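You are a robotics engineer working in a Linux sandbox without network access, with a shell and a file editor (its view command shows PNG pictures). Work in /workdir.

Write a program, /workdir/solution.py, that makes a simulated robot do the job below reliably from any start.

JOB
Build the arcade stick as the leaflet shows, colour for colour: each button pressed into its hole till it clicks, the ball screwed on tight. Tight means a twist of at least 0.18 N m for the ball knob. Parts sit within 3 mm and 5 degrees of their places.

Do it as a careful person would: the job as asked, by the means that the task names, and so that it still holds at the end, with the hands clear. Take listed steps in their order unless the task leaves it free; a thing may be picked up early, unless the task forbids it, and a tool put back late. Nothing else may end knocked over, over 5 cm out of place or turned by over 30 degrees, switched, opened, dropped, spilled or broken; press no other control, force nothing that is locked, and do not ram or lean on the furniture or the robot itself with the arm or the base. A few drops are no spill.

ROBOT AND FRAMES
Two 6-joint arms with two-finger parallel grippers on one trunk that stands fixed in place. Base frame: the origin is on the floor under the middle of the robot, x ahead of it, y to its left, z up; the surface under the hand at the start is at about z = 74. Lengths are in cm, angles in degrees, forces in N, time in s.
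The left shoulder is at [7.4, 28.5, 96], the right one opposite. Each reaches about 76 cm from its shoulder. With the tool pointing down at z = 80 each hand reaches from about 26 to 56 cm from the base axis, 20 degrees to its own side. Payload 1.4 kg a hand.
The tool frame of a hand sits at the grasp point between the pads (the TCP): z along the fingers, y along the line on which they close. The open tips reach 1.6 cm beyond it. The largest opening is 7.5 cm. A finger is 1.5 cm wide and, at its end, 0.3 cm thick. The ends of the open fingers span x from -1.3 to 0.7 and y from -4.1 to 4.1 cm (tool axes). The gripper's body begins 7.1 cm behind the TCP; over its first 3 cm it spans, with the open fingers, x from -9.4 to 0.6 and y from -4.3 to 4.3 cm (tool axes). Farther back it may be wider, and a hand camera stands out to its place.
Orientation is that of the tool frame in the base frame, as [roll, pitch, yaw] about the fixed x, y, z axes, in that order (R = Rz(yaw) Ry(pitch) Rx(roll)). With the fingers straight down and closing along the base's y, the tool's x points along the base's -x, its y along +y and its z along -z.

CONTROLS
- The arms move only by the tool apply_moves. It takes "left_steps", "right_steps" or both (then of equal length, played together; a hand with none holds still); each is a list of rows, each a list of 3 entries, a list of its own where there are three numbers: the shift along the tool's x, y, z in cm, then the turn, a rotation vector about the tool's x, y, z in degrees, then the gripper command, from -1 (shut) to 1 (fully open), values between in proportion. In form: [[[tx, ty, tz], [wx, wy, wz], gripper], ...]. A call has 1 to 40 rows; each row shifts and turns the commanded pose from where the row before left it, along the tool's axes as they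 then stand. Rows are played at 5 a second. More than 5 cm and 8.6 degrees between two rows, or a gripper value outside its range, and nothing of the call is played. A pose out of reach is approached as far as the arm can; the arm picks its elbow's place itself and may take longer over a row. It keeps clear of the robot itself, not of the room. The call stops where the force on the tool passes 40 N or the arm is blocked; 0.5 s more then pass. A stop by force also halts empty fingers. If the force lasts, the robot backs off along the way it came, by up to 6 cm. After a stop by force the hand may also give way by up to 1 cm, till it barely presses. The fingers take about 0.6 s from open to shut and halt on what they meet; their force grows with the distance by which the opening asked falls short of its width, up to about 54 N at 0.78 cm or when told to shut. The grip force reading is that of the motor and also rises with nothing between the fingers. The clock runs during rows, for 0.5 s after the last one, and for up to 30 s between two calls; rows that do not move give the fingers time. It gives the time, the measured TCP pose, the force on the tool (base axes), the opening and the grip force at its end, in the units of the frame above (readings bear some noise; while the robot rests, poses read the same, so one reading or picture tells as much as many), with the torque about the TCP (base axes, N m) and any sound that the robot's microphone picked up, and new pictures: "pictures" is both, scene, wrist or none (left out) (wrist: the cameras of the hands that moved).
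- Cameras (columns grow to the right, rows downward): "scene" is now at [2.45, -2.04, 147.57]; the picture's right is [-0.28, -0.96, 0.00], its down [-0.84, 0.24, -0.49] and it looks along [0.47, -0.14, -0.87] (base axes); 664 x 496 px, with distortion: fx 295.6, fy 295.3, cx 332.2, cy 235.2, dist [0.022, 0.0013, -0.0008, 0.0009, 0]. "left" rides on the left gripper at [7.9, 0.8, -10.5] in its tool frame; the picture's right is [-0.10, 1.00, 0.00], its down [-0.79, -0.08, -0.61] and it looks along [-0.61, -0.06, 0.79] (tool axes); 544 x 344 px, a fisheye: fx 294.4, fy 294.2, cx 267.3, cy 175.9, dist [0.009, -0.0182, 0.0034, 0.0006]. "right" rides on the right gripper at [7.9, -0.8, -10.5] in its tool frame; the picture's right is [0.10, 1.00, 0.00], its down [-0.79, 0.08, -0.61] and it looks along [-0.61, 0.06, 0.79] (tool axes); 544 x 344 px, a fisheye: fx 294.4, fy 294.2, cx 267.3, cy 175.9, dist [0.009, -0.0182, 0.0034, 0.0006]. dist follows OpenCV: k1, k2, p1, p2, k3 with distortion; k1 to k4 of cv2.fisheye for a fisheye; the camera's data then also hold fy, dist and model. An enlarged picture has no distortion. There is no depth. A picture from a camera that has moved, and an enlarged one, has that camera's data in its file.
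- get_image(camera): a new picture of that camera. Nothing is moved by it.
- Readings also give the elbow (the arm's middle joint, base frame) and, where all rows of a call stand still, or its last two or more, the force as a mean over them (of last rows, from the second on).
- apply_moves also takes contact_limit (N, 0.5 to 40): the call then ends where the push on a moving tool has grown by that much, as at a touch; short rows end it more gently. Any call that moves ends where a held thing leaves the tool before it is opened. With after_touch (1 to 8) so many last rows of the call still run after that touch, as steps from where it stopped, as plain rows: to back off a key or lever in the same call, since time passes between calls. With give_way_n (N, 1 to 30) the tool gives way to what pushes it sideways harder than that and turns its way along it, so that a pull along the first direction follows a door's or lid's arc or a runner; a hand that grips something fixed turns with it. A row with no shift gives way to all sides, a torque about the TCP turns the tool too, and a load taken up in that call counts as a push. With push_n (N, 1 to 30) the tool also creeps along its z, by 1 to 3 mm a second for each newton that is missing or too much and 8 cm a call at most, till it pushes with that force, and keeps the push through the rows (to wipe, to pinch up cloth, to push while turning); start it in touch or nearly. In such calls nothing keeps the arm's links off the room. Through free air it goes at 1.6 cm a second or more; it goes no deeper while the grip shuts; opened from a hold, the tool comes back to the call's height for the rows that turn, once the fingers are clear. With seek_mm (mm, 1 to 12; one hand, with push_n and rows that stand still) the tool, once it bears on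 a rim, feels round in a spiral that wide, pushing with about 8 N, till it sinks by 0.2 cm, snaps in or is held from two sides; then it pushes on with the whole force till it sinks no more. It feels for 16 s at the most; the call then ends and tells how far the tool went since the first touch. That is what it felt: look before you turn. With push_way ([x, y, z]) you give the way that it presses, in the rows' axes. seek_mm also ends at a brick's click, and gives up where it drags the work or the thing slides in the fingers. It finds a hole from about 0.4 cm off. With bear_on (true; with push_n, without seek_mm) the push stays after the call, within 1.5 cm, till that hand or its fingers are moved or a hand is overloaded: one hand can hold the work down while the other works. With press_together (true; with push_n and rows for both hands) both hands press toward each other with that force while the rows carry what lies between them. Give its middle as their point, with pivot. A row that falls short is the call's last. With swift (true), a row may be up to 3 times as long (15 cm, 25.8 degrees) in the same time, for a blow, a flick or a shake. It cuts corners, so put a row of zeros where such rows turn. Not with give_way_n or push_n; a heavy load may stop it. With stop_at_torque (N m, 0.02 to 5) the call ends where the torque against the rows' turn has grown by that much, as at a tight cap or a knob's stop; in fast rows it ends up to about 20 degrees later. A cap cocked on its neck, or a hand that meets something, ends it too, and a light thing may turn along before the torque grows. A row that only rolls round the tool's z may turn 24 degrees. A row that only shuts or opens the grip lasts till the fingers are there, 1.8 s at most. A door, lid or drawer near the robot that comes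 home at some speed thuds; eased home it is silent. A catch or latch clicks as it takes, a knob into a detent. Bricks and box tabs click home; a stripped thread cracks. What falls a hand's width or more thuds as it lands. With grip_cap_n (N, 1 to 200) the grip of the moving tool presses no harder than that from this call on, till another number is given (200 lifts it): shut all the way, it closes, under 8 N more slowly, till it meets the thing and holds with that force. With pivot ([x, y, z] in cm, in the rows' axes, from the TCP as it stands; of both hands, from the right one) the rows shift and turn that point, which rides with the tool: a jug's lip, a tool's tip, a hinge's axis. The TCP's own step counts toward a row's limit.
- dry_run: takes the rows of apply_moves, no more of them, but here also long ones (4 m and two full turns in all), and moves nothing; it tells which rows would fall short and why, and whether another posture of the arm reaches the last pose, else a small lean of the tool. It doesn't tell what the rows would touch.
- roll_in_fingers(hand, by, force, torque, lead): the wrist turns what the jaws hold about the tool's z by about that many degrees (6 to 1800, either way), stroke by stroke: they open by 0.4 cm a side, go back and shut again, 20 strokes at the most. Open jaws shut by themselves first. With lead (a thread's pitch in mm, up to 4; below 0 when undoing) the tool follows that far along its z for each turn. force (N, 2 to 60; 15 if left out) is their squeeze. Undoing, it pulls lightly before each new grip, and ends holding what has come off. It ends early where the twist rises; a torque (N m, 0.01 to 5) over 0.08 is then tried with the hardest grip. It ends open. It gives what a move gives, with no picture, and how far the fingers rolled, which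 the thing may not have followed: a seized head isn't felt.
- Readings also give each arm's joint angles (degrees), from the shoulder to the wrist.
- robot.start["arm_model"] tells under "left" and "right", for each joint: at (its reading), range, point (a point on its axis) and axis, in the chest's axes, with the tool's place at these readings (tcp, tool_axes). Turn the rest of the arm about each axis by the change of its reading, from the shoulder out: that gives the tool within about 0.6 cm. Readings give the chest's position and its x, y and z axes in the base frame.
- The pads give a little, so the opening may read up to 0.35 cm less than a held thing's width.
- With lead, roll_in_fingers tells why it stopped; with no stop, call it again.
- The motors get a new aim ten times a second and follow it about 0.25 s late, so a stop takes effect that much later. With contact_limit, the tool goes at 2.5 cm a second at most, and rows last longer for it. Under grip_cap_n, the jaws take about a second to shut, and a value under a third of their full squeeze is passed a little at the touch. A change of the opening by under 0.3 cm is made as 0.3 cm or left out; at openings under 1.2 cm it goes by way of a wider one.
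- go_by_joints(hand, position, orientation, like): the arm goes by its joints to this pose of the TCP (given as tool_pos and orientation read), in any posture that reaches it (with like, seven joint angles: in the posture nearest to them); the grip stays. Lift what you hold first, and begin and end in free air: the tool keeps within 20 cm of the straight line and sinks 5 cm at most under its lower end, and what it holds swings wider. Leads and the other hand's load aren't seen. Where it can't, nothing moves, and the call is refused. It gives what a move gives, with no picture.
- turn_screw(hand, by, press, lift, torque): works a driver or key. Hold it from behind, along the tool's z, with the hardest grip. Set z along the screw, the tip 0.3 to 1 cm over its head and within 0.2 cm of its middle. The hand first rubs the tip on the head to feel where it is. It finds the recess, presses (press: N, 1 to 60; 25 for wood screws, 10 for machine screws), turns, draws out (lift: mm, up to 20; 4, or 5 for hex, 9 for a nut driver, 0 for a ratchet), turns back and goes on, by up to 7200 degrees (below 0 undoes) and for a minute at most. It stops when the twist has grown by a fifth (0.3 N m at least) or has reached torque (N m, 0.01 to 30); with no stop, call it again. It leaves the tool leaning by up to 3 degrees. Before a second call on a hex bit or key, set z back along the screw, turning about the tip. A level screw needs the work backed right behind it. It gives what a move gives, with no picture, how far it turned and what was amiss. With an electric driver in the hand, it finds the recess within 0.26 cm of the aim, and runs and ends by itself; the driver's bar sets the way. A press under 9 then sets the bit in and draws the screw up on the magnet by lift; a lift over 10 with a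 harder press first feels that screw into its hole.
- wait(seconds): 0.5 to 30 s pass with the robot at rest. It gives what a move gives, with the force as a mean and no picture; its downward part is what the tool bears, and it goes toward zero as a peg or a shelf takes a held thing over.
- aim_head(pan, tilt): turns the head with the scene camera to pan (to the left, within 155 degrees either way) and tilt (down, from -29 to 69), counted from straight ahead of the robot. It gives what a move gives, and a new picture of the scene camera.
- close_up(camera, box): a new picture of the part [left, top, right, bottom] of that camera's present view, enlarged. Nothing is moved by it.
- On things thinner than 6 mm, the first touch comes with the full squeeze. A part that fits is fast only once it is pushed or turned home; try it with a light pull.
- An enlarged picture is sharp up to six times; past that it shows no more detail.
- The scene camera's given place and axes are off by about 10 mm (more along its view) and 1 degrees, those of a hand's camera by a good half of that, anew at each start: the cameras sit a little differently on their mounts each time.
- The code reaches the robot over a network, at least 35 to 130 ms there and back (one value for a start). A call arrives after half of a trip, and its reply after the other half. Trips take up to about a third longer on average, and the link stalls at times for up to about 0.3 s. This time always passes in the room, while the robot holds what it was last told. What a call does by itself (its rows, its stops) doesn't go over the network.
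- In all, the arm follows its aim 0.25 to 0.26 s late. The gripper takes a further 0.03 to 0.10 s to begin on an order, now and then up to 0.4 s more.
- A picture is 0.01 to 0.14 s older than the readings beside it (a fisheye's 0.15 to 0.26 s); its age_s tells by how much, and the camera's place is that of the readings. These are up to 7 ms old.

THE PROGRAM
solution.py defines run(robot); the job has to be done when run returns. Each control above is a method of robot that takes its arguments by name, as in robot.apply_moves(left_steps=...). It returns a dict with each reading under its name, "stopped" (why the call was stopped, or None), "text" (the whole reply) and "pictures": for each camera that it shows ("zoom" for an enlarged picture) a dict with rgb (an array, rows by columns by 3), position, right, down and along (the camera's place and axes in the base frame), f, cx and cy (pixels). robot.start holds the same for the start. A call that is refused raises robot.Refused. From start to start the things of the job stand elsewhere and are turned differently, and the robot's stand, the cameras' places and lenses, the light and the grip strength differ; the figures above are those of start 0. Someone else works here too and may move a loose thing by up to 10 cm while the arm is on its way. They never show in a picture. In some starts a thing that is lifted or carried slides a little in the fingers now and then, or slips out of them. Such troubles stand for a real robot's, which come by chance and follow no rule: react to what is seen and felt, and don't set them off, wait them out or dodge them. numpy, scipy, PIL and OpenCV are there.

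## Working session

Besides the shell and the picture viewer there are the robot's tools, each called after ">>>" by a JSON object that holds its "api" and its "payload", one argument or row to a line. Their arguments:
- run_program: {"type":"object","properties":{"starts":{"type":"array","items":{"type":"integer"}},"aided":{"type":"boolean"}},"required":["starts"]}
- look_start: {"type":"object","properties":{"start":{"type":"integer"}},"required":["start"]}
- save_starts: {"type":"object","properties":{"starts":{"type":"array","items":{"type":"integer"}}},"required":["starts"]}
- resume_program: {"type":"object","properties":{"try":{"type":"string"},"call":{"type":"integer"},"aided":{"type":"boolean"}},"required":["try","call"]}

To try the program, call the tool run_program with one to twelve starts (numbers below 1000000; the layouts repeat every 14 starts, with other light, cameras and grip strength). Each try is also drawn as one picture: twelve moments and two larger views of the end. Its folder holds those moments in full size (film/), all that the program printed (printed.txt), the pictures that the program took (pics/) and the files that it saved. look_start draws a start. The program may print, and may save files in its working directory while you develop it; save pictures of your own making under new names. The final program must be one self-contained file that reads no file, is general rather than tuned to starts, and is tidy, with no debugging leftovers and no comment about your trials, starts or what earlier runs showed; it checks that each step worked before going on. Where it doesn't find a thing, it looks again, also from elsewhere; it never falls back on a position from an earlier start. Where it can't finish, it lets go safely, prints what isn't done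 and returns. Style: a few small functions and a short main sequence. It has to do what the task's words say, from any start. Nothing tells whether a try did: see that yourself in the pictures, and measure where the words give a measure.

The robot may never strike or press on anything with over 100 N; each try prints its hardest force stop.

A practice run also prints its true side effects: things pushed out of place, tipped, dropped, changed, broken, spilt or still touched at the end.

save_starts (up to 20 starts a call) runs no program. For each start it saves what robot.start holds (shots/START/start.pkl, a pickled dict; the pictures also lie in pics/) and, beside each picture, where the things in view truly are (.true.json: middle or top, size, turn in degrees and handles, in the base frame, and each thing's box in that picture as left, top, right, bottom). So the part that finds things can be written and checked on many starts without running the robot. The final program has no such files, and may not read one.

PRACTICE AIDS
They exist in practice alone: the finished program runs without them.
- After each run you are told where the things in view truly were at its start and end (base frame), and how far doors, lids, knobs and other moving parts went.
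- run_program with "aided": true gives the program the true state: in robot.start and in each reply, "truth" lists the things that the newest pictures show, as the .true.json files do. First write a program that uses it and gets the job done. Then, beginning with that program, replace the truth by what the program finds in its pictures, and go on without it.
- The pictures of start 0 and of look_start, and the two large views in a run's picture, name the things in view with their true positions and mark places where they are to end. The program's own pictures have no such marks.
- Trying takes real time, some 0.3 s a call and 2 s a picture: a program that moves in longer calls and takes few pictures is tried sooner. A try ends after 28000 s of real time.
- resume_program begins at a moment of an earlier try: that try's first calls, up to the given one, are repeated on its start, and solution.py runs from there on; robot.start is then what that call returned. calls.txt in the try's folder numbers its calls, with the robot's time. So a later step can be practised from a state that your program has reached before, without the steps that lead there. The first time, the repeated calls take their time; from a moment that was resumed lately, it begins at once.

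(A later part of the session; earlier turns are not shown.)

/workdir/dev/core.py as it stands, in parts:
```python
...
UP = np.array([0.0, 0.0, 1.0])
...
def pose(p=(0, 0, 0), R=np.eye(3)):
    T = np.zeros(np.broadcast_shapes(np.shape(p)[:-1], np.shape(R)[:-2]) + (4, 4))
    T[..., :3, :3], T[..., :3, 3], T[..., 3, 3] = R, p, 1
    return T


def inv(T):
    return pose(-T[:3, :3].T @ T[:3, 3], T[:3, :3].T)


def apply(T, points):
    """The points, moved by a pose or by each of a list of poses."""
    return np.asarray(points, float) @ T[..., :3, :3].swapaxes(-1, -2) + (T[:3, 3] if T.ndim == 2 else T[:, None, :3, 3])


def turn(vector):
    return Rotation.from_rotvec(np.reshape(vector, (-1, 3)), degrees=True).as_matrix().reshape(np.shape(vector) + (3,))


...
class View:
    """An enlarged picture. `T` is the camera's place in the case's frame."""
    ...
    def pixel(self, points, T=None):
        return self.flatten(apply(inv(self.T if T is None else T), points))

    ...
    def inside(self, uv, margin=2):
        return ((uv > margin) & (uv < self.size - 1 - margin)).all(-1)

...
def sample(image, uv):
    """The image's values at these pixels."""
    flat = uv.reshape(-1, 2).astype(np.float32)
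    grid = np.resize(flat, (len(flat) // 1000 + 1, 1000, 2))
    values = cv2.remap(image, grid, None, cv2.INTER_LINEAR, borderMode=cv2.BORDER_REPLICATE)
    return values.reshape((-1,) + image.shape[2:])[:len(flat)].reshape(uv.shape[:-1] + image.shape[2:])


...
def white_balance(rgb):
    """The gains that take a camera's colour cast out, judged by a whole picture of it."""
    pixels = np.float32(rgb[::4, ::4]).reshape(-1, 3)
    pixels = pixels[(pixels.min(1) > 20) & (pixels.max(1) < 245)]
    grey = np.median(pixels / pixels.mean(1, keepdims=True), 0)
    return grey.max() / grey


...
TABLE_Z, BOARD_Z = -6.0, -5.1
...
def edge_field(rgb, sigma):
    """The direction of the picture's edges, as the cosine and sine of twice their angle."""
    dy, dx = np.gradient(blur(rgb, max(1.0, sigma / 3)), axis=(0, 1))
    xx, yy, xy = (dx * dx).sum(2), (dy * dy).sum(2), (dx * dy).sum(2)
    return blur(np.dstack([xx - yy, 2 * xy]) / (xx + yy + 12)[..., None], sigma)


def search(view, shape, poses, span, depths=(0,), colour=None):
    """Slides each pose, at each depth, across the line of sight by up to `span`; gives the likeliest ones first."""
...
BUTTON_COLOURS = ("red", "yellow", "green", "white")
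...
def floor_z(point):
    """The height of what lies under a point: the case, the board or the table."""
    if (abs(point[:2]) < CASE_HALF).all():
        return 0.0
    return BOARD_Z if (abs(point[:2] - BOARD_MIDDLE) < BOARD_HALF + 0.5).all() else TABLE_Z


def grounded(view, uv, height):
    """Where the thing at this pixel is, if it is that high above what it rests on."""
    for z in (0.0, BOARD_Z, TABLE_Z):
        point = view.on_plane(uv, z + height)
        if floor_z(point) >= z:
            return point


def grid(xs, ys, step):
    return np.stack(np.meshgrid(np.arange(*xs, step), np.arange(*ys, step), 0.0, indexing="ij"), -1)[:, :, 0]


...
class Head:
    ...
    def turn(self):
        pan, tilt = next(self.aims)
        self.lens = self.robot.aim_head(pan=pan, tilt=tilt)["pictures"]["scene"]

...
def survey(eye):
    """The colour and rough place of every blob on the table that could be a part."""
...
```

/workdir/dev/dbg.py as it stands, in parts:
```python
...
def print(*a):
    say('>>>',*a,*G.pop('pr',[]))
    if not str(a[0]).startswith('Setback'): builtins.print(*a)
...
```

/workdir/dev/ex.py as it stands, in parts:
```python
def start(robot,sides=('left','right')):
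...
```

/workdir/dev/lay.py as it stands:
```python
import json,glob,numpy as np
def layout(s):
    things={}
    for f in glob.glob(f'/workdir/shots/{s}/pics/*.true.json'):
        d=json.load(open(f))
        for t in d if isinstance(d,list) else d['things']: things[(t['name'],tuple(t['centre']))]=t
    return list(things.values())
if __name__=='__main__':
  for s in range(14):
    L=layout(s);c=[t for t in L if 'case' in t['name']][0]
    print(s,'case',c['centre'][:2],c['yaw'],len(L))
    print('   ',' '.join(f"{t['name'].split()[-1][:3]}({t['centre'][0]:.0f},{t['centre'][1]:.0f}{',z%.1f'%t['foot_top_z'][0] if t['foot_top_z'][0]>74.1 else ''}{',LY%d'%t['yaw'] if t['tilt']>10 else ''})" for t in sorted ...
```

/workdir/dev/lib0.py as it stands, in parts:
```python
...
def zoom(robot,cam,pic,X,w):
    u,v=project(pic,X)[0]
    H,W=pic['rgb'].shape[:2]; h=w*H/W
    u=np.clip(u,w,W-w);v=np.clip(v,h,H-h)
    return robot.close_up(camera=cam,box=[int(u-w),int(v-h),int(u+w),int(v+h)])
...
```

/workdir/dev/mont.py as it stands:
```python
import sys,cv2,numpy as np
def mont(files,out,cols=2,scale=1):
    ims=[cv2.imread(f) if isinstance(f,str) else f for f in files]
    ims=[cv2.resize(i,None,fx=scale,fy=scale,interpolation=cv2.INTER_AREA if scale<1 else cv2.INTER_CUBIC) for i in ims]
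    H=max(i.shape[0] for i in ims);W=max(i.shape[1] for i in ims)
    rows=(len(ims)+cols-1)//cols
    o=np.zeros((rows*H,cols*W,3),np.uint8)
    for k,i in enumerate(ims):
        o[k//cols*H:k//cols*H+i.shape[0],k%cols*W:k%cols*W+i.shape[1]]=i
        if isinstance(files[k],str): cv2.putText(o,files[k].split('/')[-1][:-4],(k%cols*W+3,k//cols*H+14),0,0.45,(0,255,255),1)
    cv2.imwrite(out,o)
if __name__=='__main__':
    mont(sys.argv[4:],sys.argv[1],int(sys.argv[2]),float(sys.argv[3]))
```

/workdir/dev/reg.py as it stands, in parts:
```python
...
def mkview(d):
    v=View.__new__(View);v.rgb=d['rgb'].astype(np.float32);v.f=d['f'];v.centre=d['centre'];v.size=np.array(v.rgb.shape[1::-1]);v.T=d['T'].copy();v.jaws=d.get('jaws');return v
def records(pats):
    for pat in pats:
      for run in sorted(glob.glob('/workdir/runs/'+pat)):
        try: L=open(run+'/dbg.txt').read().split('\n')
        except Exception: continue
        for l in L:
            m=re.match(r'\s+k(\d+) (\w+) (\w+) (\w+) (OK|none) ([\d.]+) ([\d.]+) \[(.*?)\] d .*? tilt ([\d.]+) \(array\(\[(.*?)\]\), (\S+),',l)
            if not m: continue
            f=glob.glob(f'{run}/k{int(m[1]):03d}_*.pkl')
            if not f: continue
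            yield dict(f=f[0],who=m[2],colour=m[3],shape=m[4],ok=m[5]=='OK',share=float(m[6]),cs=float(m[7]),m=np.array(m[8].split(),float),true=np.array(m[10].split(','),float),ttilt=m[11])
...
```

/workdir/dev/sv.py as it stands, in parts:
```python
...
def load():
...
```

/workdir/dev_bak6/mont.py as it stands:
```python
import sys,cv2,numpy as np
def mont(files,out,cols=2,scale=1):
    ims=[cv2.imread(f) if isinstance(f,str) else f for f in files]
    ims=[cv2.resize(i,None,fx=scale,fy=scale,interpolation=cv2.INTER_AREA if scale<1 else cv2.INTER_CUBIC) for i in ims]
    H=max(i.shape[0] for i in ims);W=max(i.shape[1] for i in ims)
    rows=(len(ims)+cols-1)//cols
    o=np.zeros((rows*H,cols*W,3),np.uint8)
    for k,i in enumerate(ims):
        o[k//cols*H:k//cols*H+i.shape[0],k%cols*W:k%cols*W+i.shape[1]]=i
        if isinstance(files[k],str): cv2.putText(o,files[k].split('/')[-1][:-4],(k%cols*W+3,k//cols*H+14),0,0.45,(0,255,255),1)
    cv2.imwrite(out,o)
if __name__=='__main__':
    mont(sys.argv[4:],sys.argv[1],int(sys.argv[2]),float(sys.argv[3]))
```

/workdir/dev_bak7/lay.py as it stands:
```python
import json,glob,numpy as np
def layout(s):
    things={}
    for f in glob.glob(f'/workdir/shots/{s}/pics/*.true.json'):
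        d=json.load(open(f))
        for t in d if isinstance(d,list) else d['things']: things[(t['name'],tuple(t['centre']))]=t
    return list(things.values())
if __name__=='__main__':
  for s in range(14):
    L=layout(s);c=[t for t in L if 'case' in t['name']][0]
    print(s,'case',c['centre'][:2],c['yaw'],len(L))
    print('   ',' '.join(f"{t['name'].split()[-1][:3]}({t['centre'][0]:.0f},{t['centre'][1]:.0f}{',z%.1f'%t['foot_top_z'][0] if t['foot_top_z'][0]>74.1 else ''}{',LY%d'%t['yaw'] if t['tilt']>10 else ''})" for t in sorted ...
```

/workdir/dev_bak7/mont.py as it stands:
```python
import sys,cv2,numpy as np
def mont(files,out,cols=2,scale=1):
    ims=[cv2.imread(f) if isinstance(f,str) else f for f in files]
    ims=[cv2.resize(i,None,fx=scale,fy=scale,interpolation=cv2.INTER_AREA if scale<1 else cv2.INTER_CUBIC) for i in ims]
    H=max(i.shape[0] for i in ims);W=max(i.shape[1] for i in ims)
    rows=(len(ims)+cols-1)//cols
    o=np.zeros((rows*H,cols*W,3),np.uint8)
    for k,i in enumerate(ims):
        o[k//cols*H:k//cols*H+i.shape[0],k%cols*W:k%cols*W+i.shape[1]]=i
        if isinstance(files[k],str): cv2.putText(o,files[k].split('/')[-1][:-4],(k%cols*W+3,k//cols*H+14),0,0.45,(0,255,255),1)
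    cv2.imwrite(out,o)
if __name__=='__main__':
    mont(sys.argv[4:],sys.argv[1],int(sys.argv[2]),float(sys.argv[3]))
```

View /tmp/a.png

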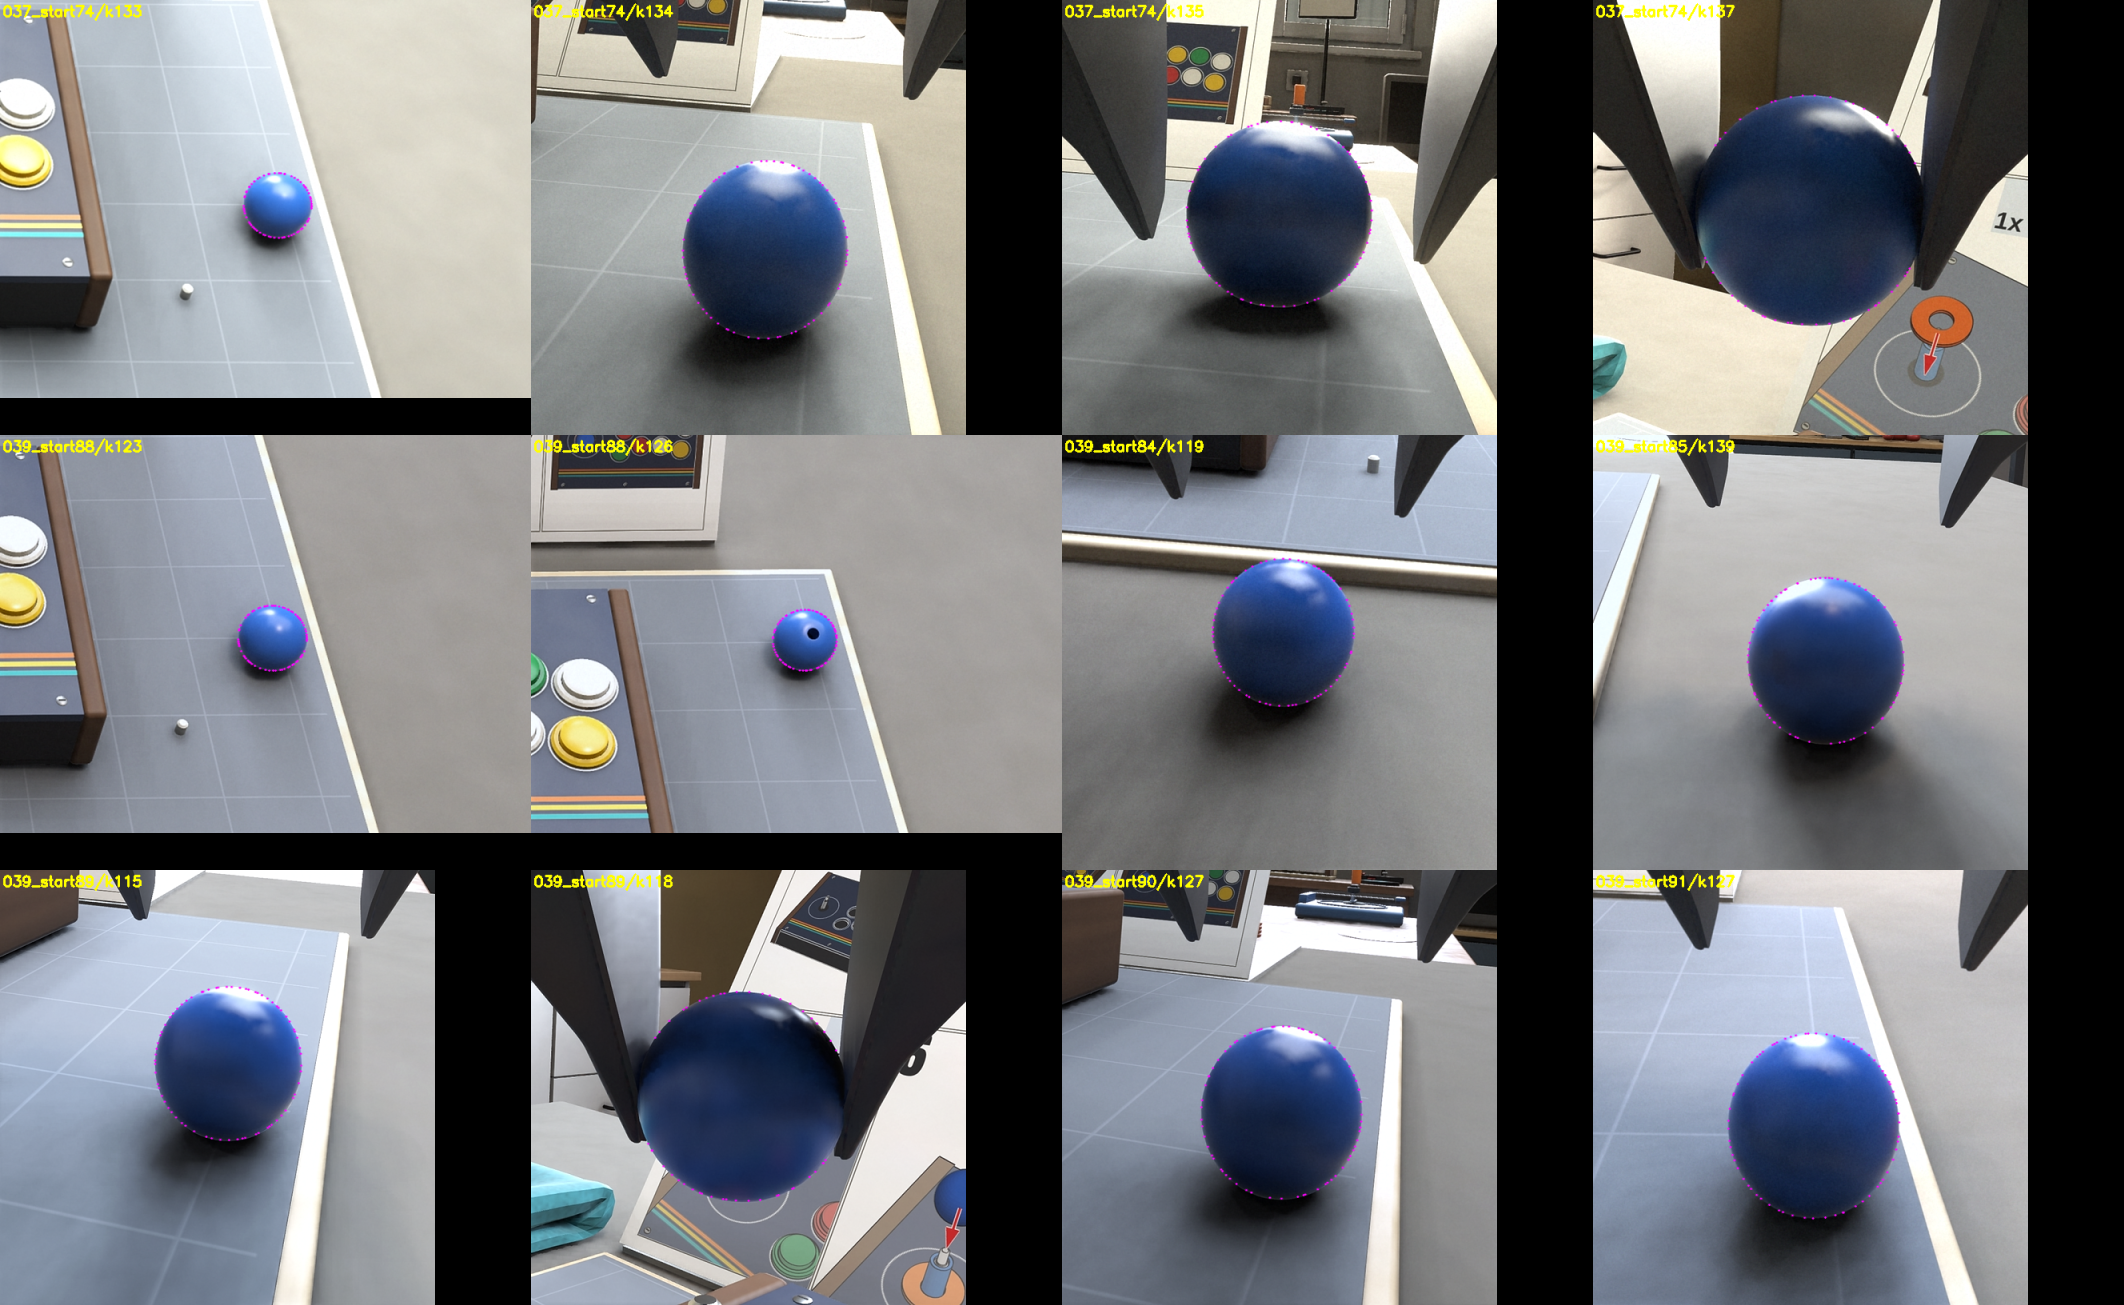

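```bash
cd /workdir/dev; R=039_start88; grep -E "(inspect) blue ball" ../runs/$R/dbg.txt | cut -c1-110; L=$(grep -E "(inspect) blue ball" ../runs/$R/dbg.txt | awk -v r=$R '{print r"/"$1"_"}'); cat > x.py <<E
from reg import *
from mont import mont
ims=[]
for f in """$L""".split():
    d=pickle.load(open(glob.glob('/workdir/runs/'+f+'*')[0],'rb'));v=mkview(d)
    m=apply(d['P'],UP*1.58);uv=v.pixel(m);r=v.f*2.6/np.linalg.norm(m-v.T[:3,3])
    g=np.stack(np.meshgrid(np.linspace(-r,r,240),np.linspace(-r,r,240)),-1)+uv
    im=np.uint8(sample(v.rgb,g))[...,::-1].copy();u=(v.pixel(m+UP*1.75)-uv)*120/r+120
    cv2.circle(im,tuple(np.int32(u)),2,(255,0,255),-1);cv2.putText(im,f[-5:],(3,20),0,0.6,(0,255,255),2);ims.append(im)
mont(ims,'/tmp/a.png',7,1)
E
python3 x.py; python3 - <<'E'
from lay import layout
print([t for t in layout(4) if 'knob' in t['name']])
E
```

```text
    k123 inspect blue ball OK 0.82 0.99 [ -1.86 -24.1   -3.57] d [ 0.15 -0.29 -0.14] tilt 0.0 
    k126 inspect blue ball OK 0.81 0.99 [  8.24 -24.11  -3.69] d [ 0.29 -0.29 -0.26] tilt 0.0 
    k146 inspect blue ball OK 0.83 0.99 [  8.59 -24.13  -3.69] d [ 0.19 -0.32 -0.26] tilt 0.0 
    k150 inspect blue ball OK 0.84 0.98 [-13.11   5.67  -3.14] d [-0.26 -0.24  0.29] tilt 0.0 
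    k170 inspect blue ball OK 0.90 0.99 [-12.64   5.24  -3.08] d [-0.38 -0.23  0.35] tilt 0.0 
    k190 inspect blue ball OK 0.89 0.99 [-12.33   4.99  -3.1 ] d [-0.37 -0.17  0.33] tilt 0.0 
    k194 inspect blue ball OK 0.83 0.97 [-13.22  11.93  -3.06] d [-0.37 -0.22  0.37] tilt 0.0 
    k214 inspect blue ball OK 0.82 0.97 [-12.84  11.6   -2.99] d [-0.43 -0.11  0.45] tilt 0.0 
    k234 inspect blue ball OK 0.89 0.97 [-12.4   11.31  -2.95] d [-0.44 -0.25  0.48] tilt 0.0 
    k237 inspect blue ball OK 0.88 0.97 [-12.39  11.31  -2.97] d [-0.43 -0.25  0.46] tilt 0.0 
    k241 inspect blue ball OK 0.82 0.99 [-13.23   6.14  -3.12] d [-0.23 -0.21  0.32] tilt 0.0 
    k261 inspect blue ball OK 0.84 0.98 [-13.12   6.04  -3.09] d [-0.42 -0.16  0.34] tilt 0.0 
    k281 inspect blue ball OK 0.83 0.97 [-13.02   6.03  -3.17] d [-0.31 -0.18  0.27] tilt 0.0 
    k285 inspect blue ball OK 0.82 0.99 [-25.82  -0.59  -4.17] d [-0.1  -0.17  0.16] tilt 0.0 
[{'name': 'ball knob', 'centre': [56.0, -31.0, 76.6], 'size': [3.5, 3.5, 3.3], 'yaw': -121.0, 'tilt': 0, 'foot_top_z': [74.9, 78.2], 'box': [-10, 228, 3, 243]}]
```

View /tmp/a.png

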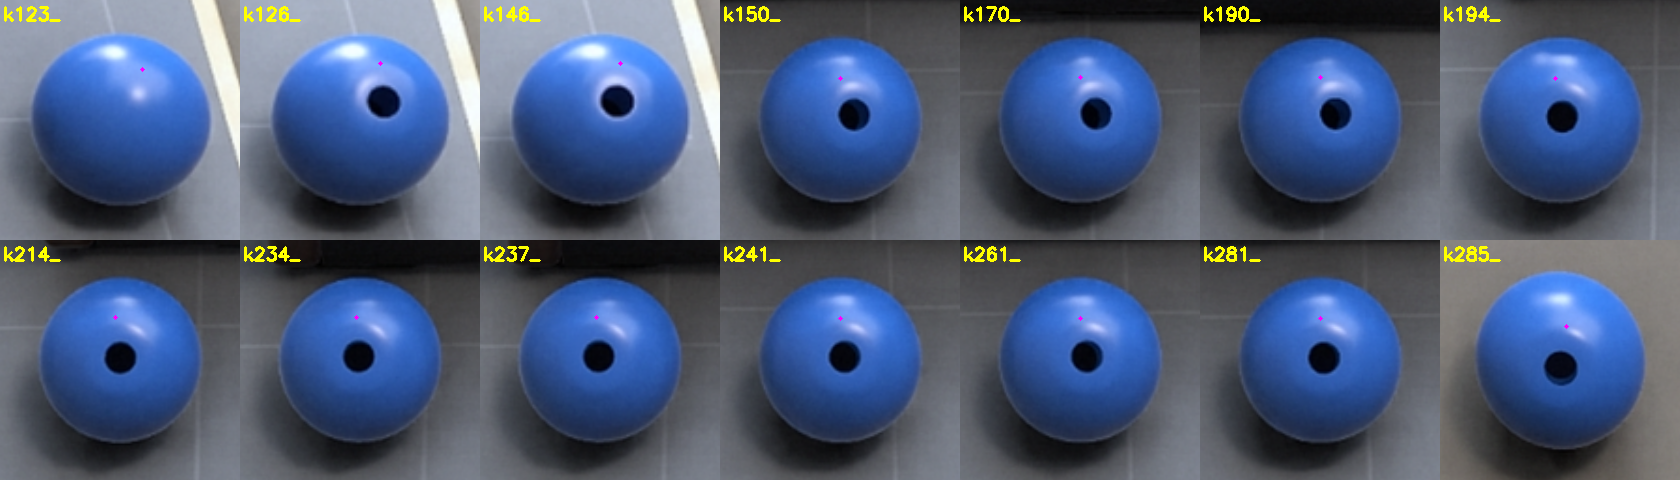

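```bash
cd /workdir/dev; cat > x.py <<'E'
from core import *
import glob,json
from mont import mont
ims=[]
for run in ('039_start86','039_start93'):
    js=sorted(glob.glob(f'/workdir/runs/{run}/pics/*.json'),key=lambda f:int(f.split('/')[-1].split('_')[0]))
    sc=[j for j in js if j.endswith('_scene.json')]
    print(run,len(js),[s.split('/')[-1] for s in sc][:8])
    for s in sc[:8]: print(white_balance(cv2.imread(s[:-4]+'png')[...,::-1]))
    g=white_balance(cv2.imread(sc[1][:-4]+'png')[...,::-1])
    for j in js:
        c=json.load(open(j))
        if j.endswith('zoom.json') and c['position'][2]>140 and 500<c['f']<640:
            im=cv2.imread(j[:-4]+'png');ims+=[im,np.uint8(np.minimum(im*g[::-1],255))];print(j);break
mont(ims,'/tmp/a.png',2,1.4)
E
python3 x.py; grep -m3 survey ../runs/039_start86/dbg.txt;  grep -m3 survey ../runs/039_start93/dbg.txt
```

```text
039_start86 451 ['000_scene.json', '004_scene.json', '005_scene.json', '795_scene.json', '797_scene.json', '799_scene.json', '800_scene.json', '813_scene.json']
[1.        1.0640409 1.1321036]
[1.        1.0720221 1.1552384]
[1.        1.0719258 1.1548724]
[1.        1.0790815 1.1734275]
[1.        1.0793651 1.1738857]
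[1.        1.0784314 1.1714725]
[1.        1.078341  1.1713015]
[1.        1.0581614 1.1234045]
/workdir/runs/039_start86/pics/064_zoom.json
039_start93 501 ['000_scene.json', '003_scene.json', '004_scene.json', '768_scene.json', '770_scene.json', '772_scene.json', '773_scene.json', '807_scene.json']
[1.        1.0822581 1.2470696]
[1.        1.073463  1.2290617]
[1.        1.07329   1.2286766]
[1.        1.0771829 1.238568 ]
[1.        1.0770903 1.2385602]
[1.        1.0813777 1.247425 ]
[1.        1.0814936 1.2483795]
[1.        1.0619973 1.198921 ]
/workdir/runs/039_start93/pics/058_zoom.json
    survey r(-15,3) r(-1,-23) y(-27,16) y(-15,-22) g(-25,-3) g(-9,-21) w(-45,-36) w(-45,-26) w(-45,35) w(-27,7) b(-28,-17) b(-21,5)
    survey r(-1,-23) r(-0,1) y(-27,16) y(-15,-22) g(-25,-3) g(-9,-21) w(-45,-36) w(-45,-26) w(-45,36) w(-27,7) b(-28,-17) b(-21,5) o(1,1)
    survey r(-1,-23) r(-0,1) y(-15,-22) y(1,-2) g(-25,-3) g(-9,-21) w(-45,-36) w(-45,-26) w(-45,36) w(-27,7) w(2,-3) b(-28,-17) b(-21,5) o(1,1)
    survey r(-28,-19) r(-15,3) y(-31,16) y(-22,-16) g(-23,-5) g(-6,-26) w(-48,-40) w(-35,-31) w(-30,1) w(-29,17) w(-26,10) w(-25,18) w(-24,4) w(-20,-16) b(-22,-1) b(-3,-20)
    survey r(-15,3) r(-0,1) y(-31,16) y(-22,-16) g(-23,-5) g(-6,-26) w(-48,-40) w(-35,-31) w(-30,1) w(-29,17) w(-26,10) w(-25,18) w(-24,4) w(-20,-16) b(-22,-1) b(-3,-20) o(1,1)
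    survey r(-15,3) r(-0,1) y(-31,16) g(-23,-5) g(-6,-26) w(-48,-40) w(-35,-31) w(-30,1) w(-29,17) w(-26,10) w(-25,18) w(-24,4) w(2,-3) b(-22,-1) b(-3,-20) o(0,1) o(2,-3)
```

View /tmp/a.png

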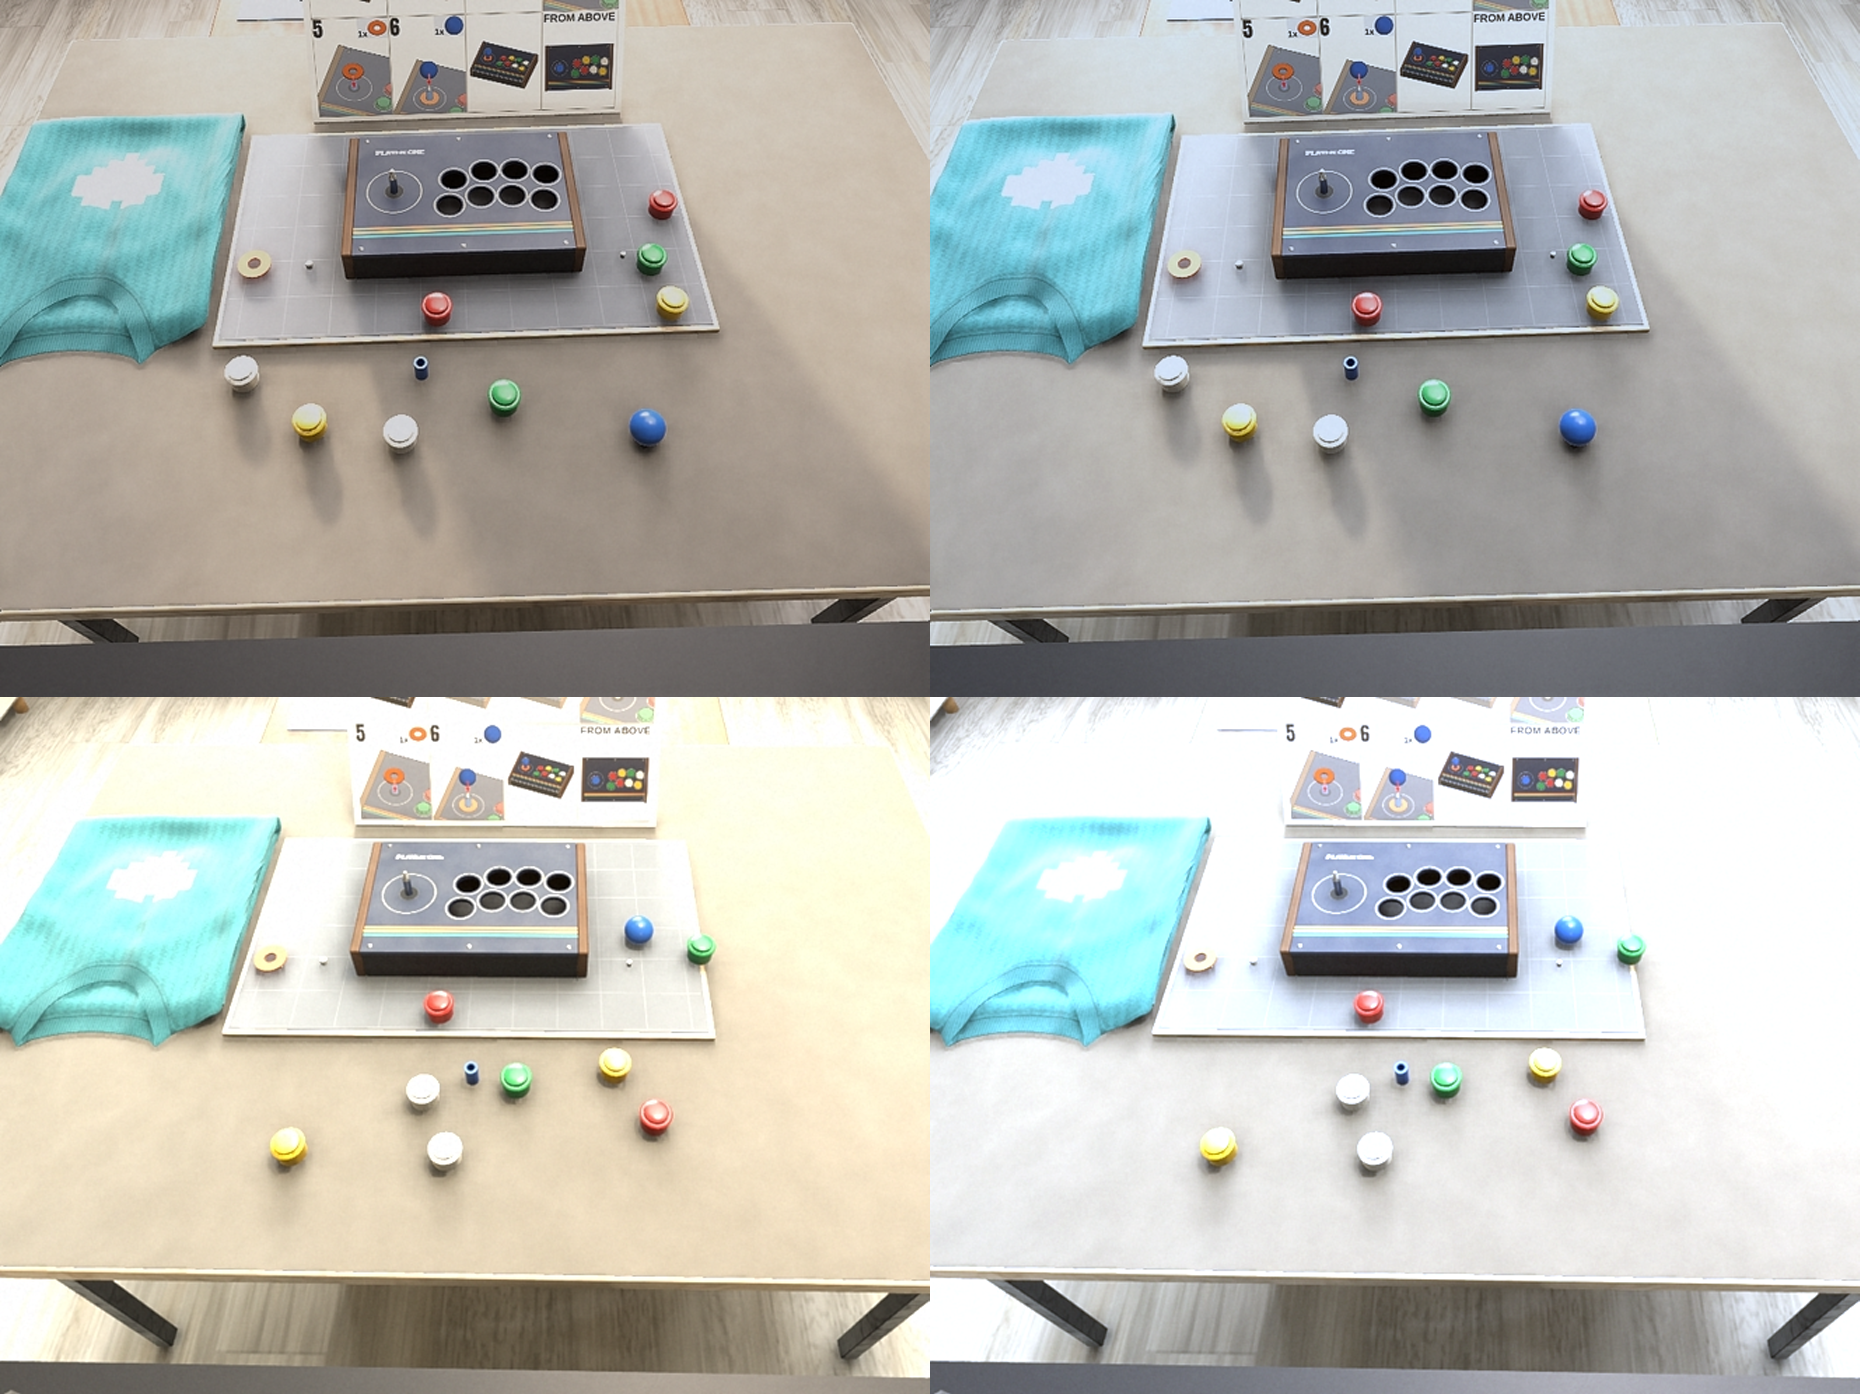

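```bash
cd /workdir/dev; grep -nE "==|plan|>>>" ../runs/039_start93/dbg.txt | cut -c1-140 | sed -n 8,34p; cat > x.py <<'E'
from core import *
import glob,json
from mont import mont
ims=[]
run='039_start93'
js=sorted(glob.glob(f'/workdir/runs/{run}/pics/*zoom.json'),key=lambda f:int(f.split('/')[-1].split('_')[0]))
S=[j for j in js if (c:=json.load(open(j)))['position'][2]>140 and 500<c['f']<640]
print([s.split('/')[-1][:3] for s in S])
ims=[cv2.imread(S[k][:-4]+'png') for k in (10,)]
H=[j for j in js if (c:=json.load(open(j)))['position'][2]<140 and int(j.split('/')[-1].split('_')[0])>int(S[10].split('/')[-1].split('_')[0]) and c['f']<330]
ims+=[cv2.imread(j[:-4]+'png') for j in H[:2]]
mont(ims,'/tmp/a.png',3,1.0)
E
python3 x.py
```

```text
61:  plan left lean 56 from [-22.67  -5.7   -6.  ] to None
76:== green button [ 2.8 -6.5  0. ] call 220 t 345.5 wall 843
79:== white button [  2.   -10.15   0.  ] call 222 t 354.2 wall 861
116:  plan right lean 24 from [-31.5    1.22  -6.  ] to (array([-13.3, -24. ,  -5.1]), array([0., 0., 1.]))
154:  plan left lean 36 from [-25.07   4.26  -6.  ] to (array([-6.3,  0. ,  0. ]), array([0., 0., 1.]))
207:  plan left lean 60 from [-6.82  0.05  0.  ] to None
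222:== white button [  2.   -10.15   0.  ] call 410 t 843.5 wall 1949
225:== green button [-2.3  1.4  0. ] call 413 t 853.6 wall 1963
230:  plan right lean 36 from [ -5.37 -26.91  -5.1 ] to (array([-20., -12.,  -6.]), array([0., 0., 1.]))
239:  plan left lean 40 from [-19.76 -11.85  -6.  ] to None
256:== green button [-2.3  1.4  0. ] call 496 t 975.2 wall 2159
259:== red button [-1.1  -2.25  0.  ] call 498 t 982.7 wall 2173
264:  plan left lean 44 from [-13.94   3.21  -5.1 ] to None
281:== red button [-1.1  -2.25  0.  ] call 559 t 1066.7 wall 2334
284:== white button [-1.1 -5.9  0. ] call 561 t 1074.8 wall 2344
319:  plan left lean 48 from [-3.18 -6.43  0.  ] to None
321:>>> Setback: the white button is not where it was.
362:  plan left lean 48 from [-2.91 -6.75  0.  ] to None
364:>>> Setback: the white button is not where it was.
401:  plan left lean 60 from [-2.84 -6.58  0.  ] to (array([-6.3,  5. ,  0. ]), array([0., 0., 1.]))
403:>>> Setback: the white button is not where it was.
444:  plan left lean 52 from [-2.83 -6.63  0.  ] to (array([-26., -24.,  -6.]), array([0., 0., 1.]))
446:>>> Setback: the white button is not where it was.
510:>>> Setback: no loose white button is in sight.
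574:>>> Setback: no loose white button is in sight.
618:  plan right lean 72 from [-2.9  -6.68  0.  ] to (array([-6.3, -5. ,  0. ]), array([0., 0., 1.]))
620:>>> Setback: the white button is not where it was.
['058', '132', '190', '259', '318', '371', '466', '503', '553', '618', '645', '675', '702', '732', '775', '811', '840', '865', '894', '920', '944', '978', '100']
```

View /tmp/a.png

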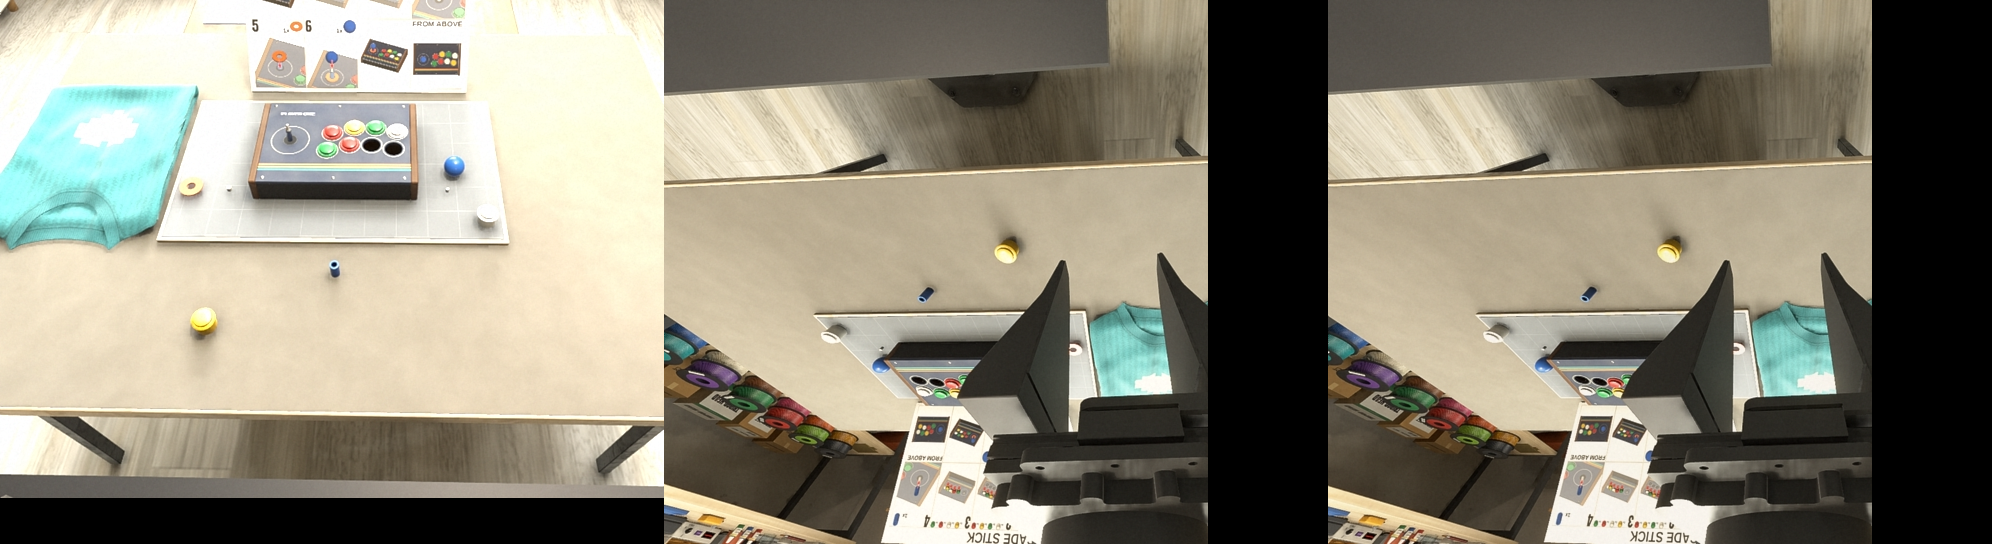

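```bash
cd /workdir; cp -r dev dev_bak8; cd dev; cat ed.py; cat > sv.py <<'E'
"""survey test set: first survey picture of each run (all parts at their start places)"""
from core import *
import core,glob,json,pickle,re,sys,os
from lay import layout
np.set_printoptions(precision=2,suppress=True,linewidth=200)
def num(f): return int(f.split('/')[-1].split('_')[0])
def surveys(run):
    """all head survey pictures of a run, with the whole picture that went before"""
    cks=sorted(glob.glob(run+'/ck*.pkl'),key=lambda f:int(re.search(r'ck(\d+)',f)[1]))
    if not cks: return []
    d=pickle.load(open(cks[0],'rb'));out=[]
    if d['n']>90: return []
    for j in sorted(glob.glob(run+'/pics/*_zoom.json'),key=num):
        c=json.load(open(j))
        if c['position'][2]>140 and 500<c['f']<640:
            c['rgb']=cv2.imread(j[:-4]+'png')[...,::-1].copy();v=View(c);v.T=d['to_case']@v.T;v.raw=v.rgb;v.gain=white_balance(d['lens']['rgb']);v.rgb=v.rgb*v.gain;out.append(v)
    return out
def load():
    out=[];seen=set()
    for run in sorted(glob.glob('/workdir/runs/0[2-9]*_start*')):
        s=int(re.search(r'start(\d+)',run)[1])
        if s in seen: continue
        V=surveys(run)
        if V: seen.add(s);out.append((s,V[0]))
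    return out
class Eye:
    def __init__(s,v): s.v=v
    def look(s,*a): return s.v
def truth(s):
    L=layout(s%14);c=[t for t in L if 'case' in t['name']][0];tc=inv(pose(np.r_[c['centre'][:2],80],turn(UP*(c['yaw']+90))))
    return [(t['name'].split()[-1]+('L' if t['tilt']>10 else ''),apply(tc,t['centre'])) for t in L if t['name'].split()[-1] in('button','sleeve','washer','knob')]
KIND={'washer':('orange',),'knob':('blue',),'sleeve':('blue',),'button':BUTTON_COLOURS}
if __name__=='__main__':
    D=load();print(len(D));nf=0
    for s,v in D:
        B=survey(Eye(v),*map(float,sys.argv[1:]));T=truth(s)
        miss=[(n,p.round()) for n,p in T if not any(c in KIND[n.rstrip('L')] and np.linalg.norm((b-p)[:2])<1.8 for c,b in B)]
        false=[f'{c[0]}({b[0]:.0f},{b[1]:.0f})' for c,b in B if not any(np.linalg.norm((b-p)[:2])<2.2 for n,p in T)];nf+=len(false)
        if miss or any(f[0]!="w" for f in false): print(s,'miss',miss,'false',*false)
    print('false',nf)
E
cat > x.py <<'E'
from sv import *
D=load();print(len(D))
step=.15
def ring(field,r):
    g=grid((-2.4,2.41),(-2.4,2.41),step);x,y=g[...,0],g[...,1];d=np.hypot(x,y)+1e-6
    w=np.exp(-((d-r)/.1)**2);w/=w.sum()
    # rows = x, columns = y
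    return cv2.filter2D(field[...,0],-1,np.float32(w*(y*y-x*x)/d**2))+cv2.filter2D(field[...,1],-1,np.float32(w*2*x*y/d**2))
res={}
for s,v in D:
    G=grid((-48,16),(-52,52),step)+UP*(TABLE_Z+2);uv=v.pixel(G);rgb=sample(v.rgb,uv);F=edge_field(rgb,.5)
    for name,m in (('button',ring(F,1.62)),('washer',(ring(F,1.9)+ring(F,.75))/2)):
        T=truth(s);pk=np.argwhere((m==cv2.dilate(m,np.ones((25,25))))&(m>.1)&v.inside(uv))
        P=np.array([grounded(v,uv[r,c],1.8) for r,c in pk]);sc=m[pk[:,0],pk[:,1]]
        for n,p in T:
            near=np.linalg.norm((P-p)[:,:2],axis=1)<1.5
            res.setdefault((name,n),[]).append((sc[near].max() if near.any() else 0,s))
        far=np.array([min(np.linalg.norm((q-p)[:2]) for n,p in T)>2.5 and floor_z(q)<0 for q in P])
        res.setdefault((name,'false'),[]).extend((x,s) for x in sc[far])
for k,v in res.items():
    v=sorted(v);a=np.array([x for x,_ in v]);print(k,len(v),np.percentile(a,[0,2,10,50,90,99,100]),[(round(float(x),2),s) for x,s in (v[:5] if k[1]!='false' else v[-5:])],(a>.35).sum())
E
OMP_NUM_THREADS=1 python3 x.py; python3 sv.py
```

```text
def sub(f,a,b):
    s=open(f).read();assert s.count(a)==1,(f,a,s.count(a));open(f,'w').write(s.replace(a,b))
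def fun(f,name,new,indent=''):
    """replace a whole def"""
    import re
    s=open(f).read();m=re.search(r'^%sdef %s\(.*?(?=\n\n%s^%s(?:def |class |@|#|[A-Z_]+[ ,])|\n\n\n|\Z)'%(indent,name,'' if indent else r'\n',indent),s,re.S|re.M);assert m,name
    end=m.end()
    open(f,'w').write(s[:m.start()]+new.strip('\n')+('\n' if s[end:].strip()=='' and not s[end:].startswith('\n') else '')+s[end:])
67
('button', 'sleeve') 60 [0.   0.   0.   0.37 0.48 0.56 0.6 ] [(0.0, 8), (0.0, 22), (0.0, 23), (0.0, 26), (0.0, 28)] 32
('button', 'washer') 67 [0.65 0.74 0.8  0.88 0.91 0.92 0.93] [(0.65, 86), (0.73, 93), (0.77, 4), (0.78, 95), (0.79, 26)] 67
('button', 'button') 518 [0.   0.66 0.77 0.89 0.95 0.97 0.97] [(0.0, 23), (0.53, 93), (0.55, 51), (0.59, 9), (0.59, 65)] 517
('button', 'knob') 67 [0.   0.58 0.66 0.75 0.83 0.88 0.88] [(0.0, 5), (0.55, 62), (0.64, 47), (0.65, 74), (0.65, 4)] 66
('button', 'false') 12888 [0.1  0.11 0.14 0.19 0.3  0.42 0.65] [(0.6, 41), (0.62, 74), (0.63, 8), (0.64, 50), (0.65, 22)] 501
('washer', 'sleeve') 60 [0.41 0.42 0.44 0.49 0.54 0.57 0.57] [(0.41, 39), (0.42, 81), (0.43, 84), (0.44, 67), (0.44, 53)] 60
('washer', 'washer') 67 [0.87 0.9  0.94 0.96 0.97 0.97 0.97] [(0.87, 86), (0.88, 93), (0.93, 95), (0.93, 23), (0.94, 60)] 67
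('washer', 'button') 518 [0.36 0.45 0.51 0.59 0.69 0.77 0.8 ] [(0.36, 4), (0.36, 86), (0.38, 60), (0.41, 95), (0.43, 93)] 518
('washer', 'knob') 67 [0.   0.33 0.37 0.45 0.54 0.58 0.62] [(0.0, 47), (0.32, 62), (0.35, 5), (0.35, 8), (0.35, 22)] 65
('washer', 'false') 10067 [0.1  0.1  0.11 0.16 0.25 0.34 0.6 ] [(0.57, 71), (0.57, 60), (0.58, 41), (0.6, 63), (0.6, 8)] 66
('button', 'sleeveL') 7 [0.33 0.33 0.33 0.37 0.4  0.41 0.41] [(0.33, 60), (0.33, 4), (0.36, 32), (0.37, 18), (0.37, 88)] 5
('washer', 'sleeveL') 7 [0.38 0.38 0.38 0.39 0.4  0.41 0.41] [(0.38, 46), (0.38, 88), (0.39, 74), (0.39, 32), (0.39, 60)] 7
('button', 'buttonL') 18 [0.49 0.49 0.5  0.58 0.65 0.67 0.68] [(0.49, 95), (0.5, 67), (0.51, 53), (0.52, 87), (0.55, 97)] 18
('washer', 'buttonL') 18 [0.   0.   0.   0.44 0.56 0.57 0.57] [(0.0, 53), (0.0, 67), (0.0, 95), (0.36, 81), (0.37, 39)] 15
67
16 miss [] false w(-45,-35) w(-45,34) b(8,43) o(4,45)
17 miss [] false w(-44,-34) b(8,44)
22 miss [] false w(4,-48) w(12,-26) b(-46,-39)
23 miss [] false w(-45,-41) w(8,25) b(-48,-40)
30 miss [] false w(-45,-37) w(-45,35) o(6,48)
32 miss [] false b(-1,8)
33 miss [] false b(-1,8)
36 miss [] false o(5,42)
37 miss [] false b(3,11) b(4,-4)
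39 miss [] false o(7,42) o(6,49)
41 miss [] false w(-44,-23) w(-44,-34) b(8,32)
45 miss [] false w(-44,-34) b(8,44) o(4,42) o(6,48)
48 miss [] false w(-44,-36) w(-44,-26) w(-44,36) b(8,45)
50 miss [] false w(-48,-39) w(-44,37) w(7,-23) w(13,-25) b(-48,-39) b(8,-23)
53 miss [] false o(6,43)
55 miss [] false w(-48,-36) w(-44,-36) b(8,44) o(4,46) o(4,42)
58 miss [] false w(-45,-35) w(-45,34) b(-1,8)
64 miss [] false b(8,45) o(4,42) o(4,46)
70 miss [] false w(-46,-31) b(-43,-32) o(6,41) o(6,48)
71 miss [] false o(6,43)
72 miss [] false w(-45,-35) w(-45,-26) o(6,48)
73 miss [] false w(-44,38) w(-44,-33) w(-44,-23) o(6,42)
74 miss [] false w(-48,-34) b(9,31)
82 miss [] false o(6,43)
86 miss [('washer', array([-7., 24., -4.])), ('button', array([-20.,  24.,  -5.]))] false w(-45,-36) w(-45,-26) w(-45,35)
88 miss [] false w(-48,-34) b(-48,-34) b(-43,-35)
91 miss [] false w(-46,-34) b(-42,-35)
93 miss [('washer', array([-7., 24., -4.])), ('knob', array([ -3., -20.,  -3.]))] false w(-48,-39) w(-35,-31) w(-26,10) w(-25,18) w(-13,-7) w(-13,-2) w(-13,8) b(-48,30) b(-16,25) b(-13,30) b(-13,33) b(-11,44) b(-6,15) b(-4,41) b(-8,-5) b(-3,-5) b(6,16) b(8,35) b(13,32) b(16,45)
95 miss [('washer', array([-7., 24., -4.]))] false
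97 miss [] false w(-44,-20) w(-44,19) w(-44,-35) w(-44,-24) b(8,44)
false 126
```

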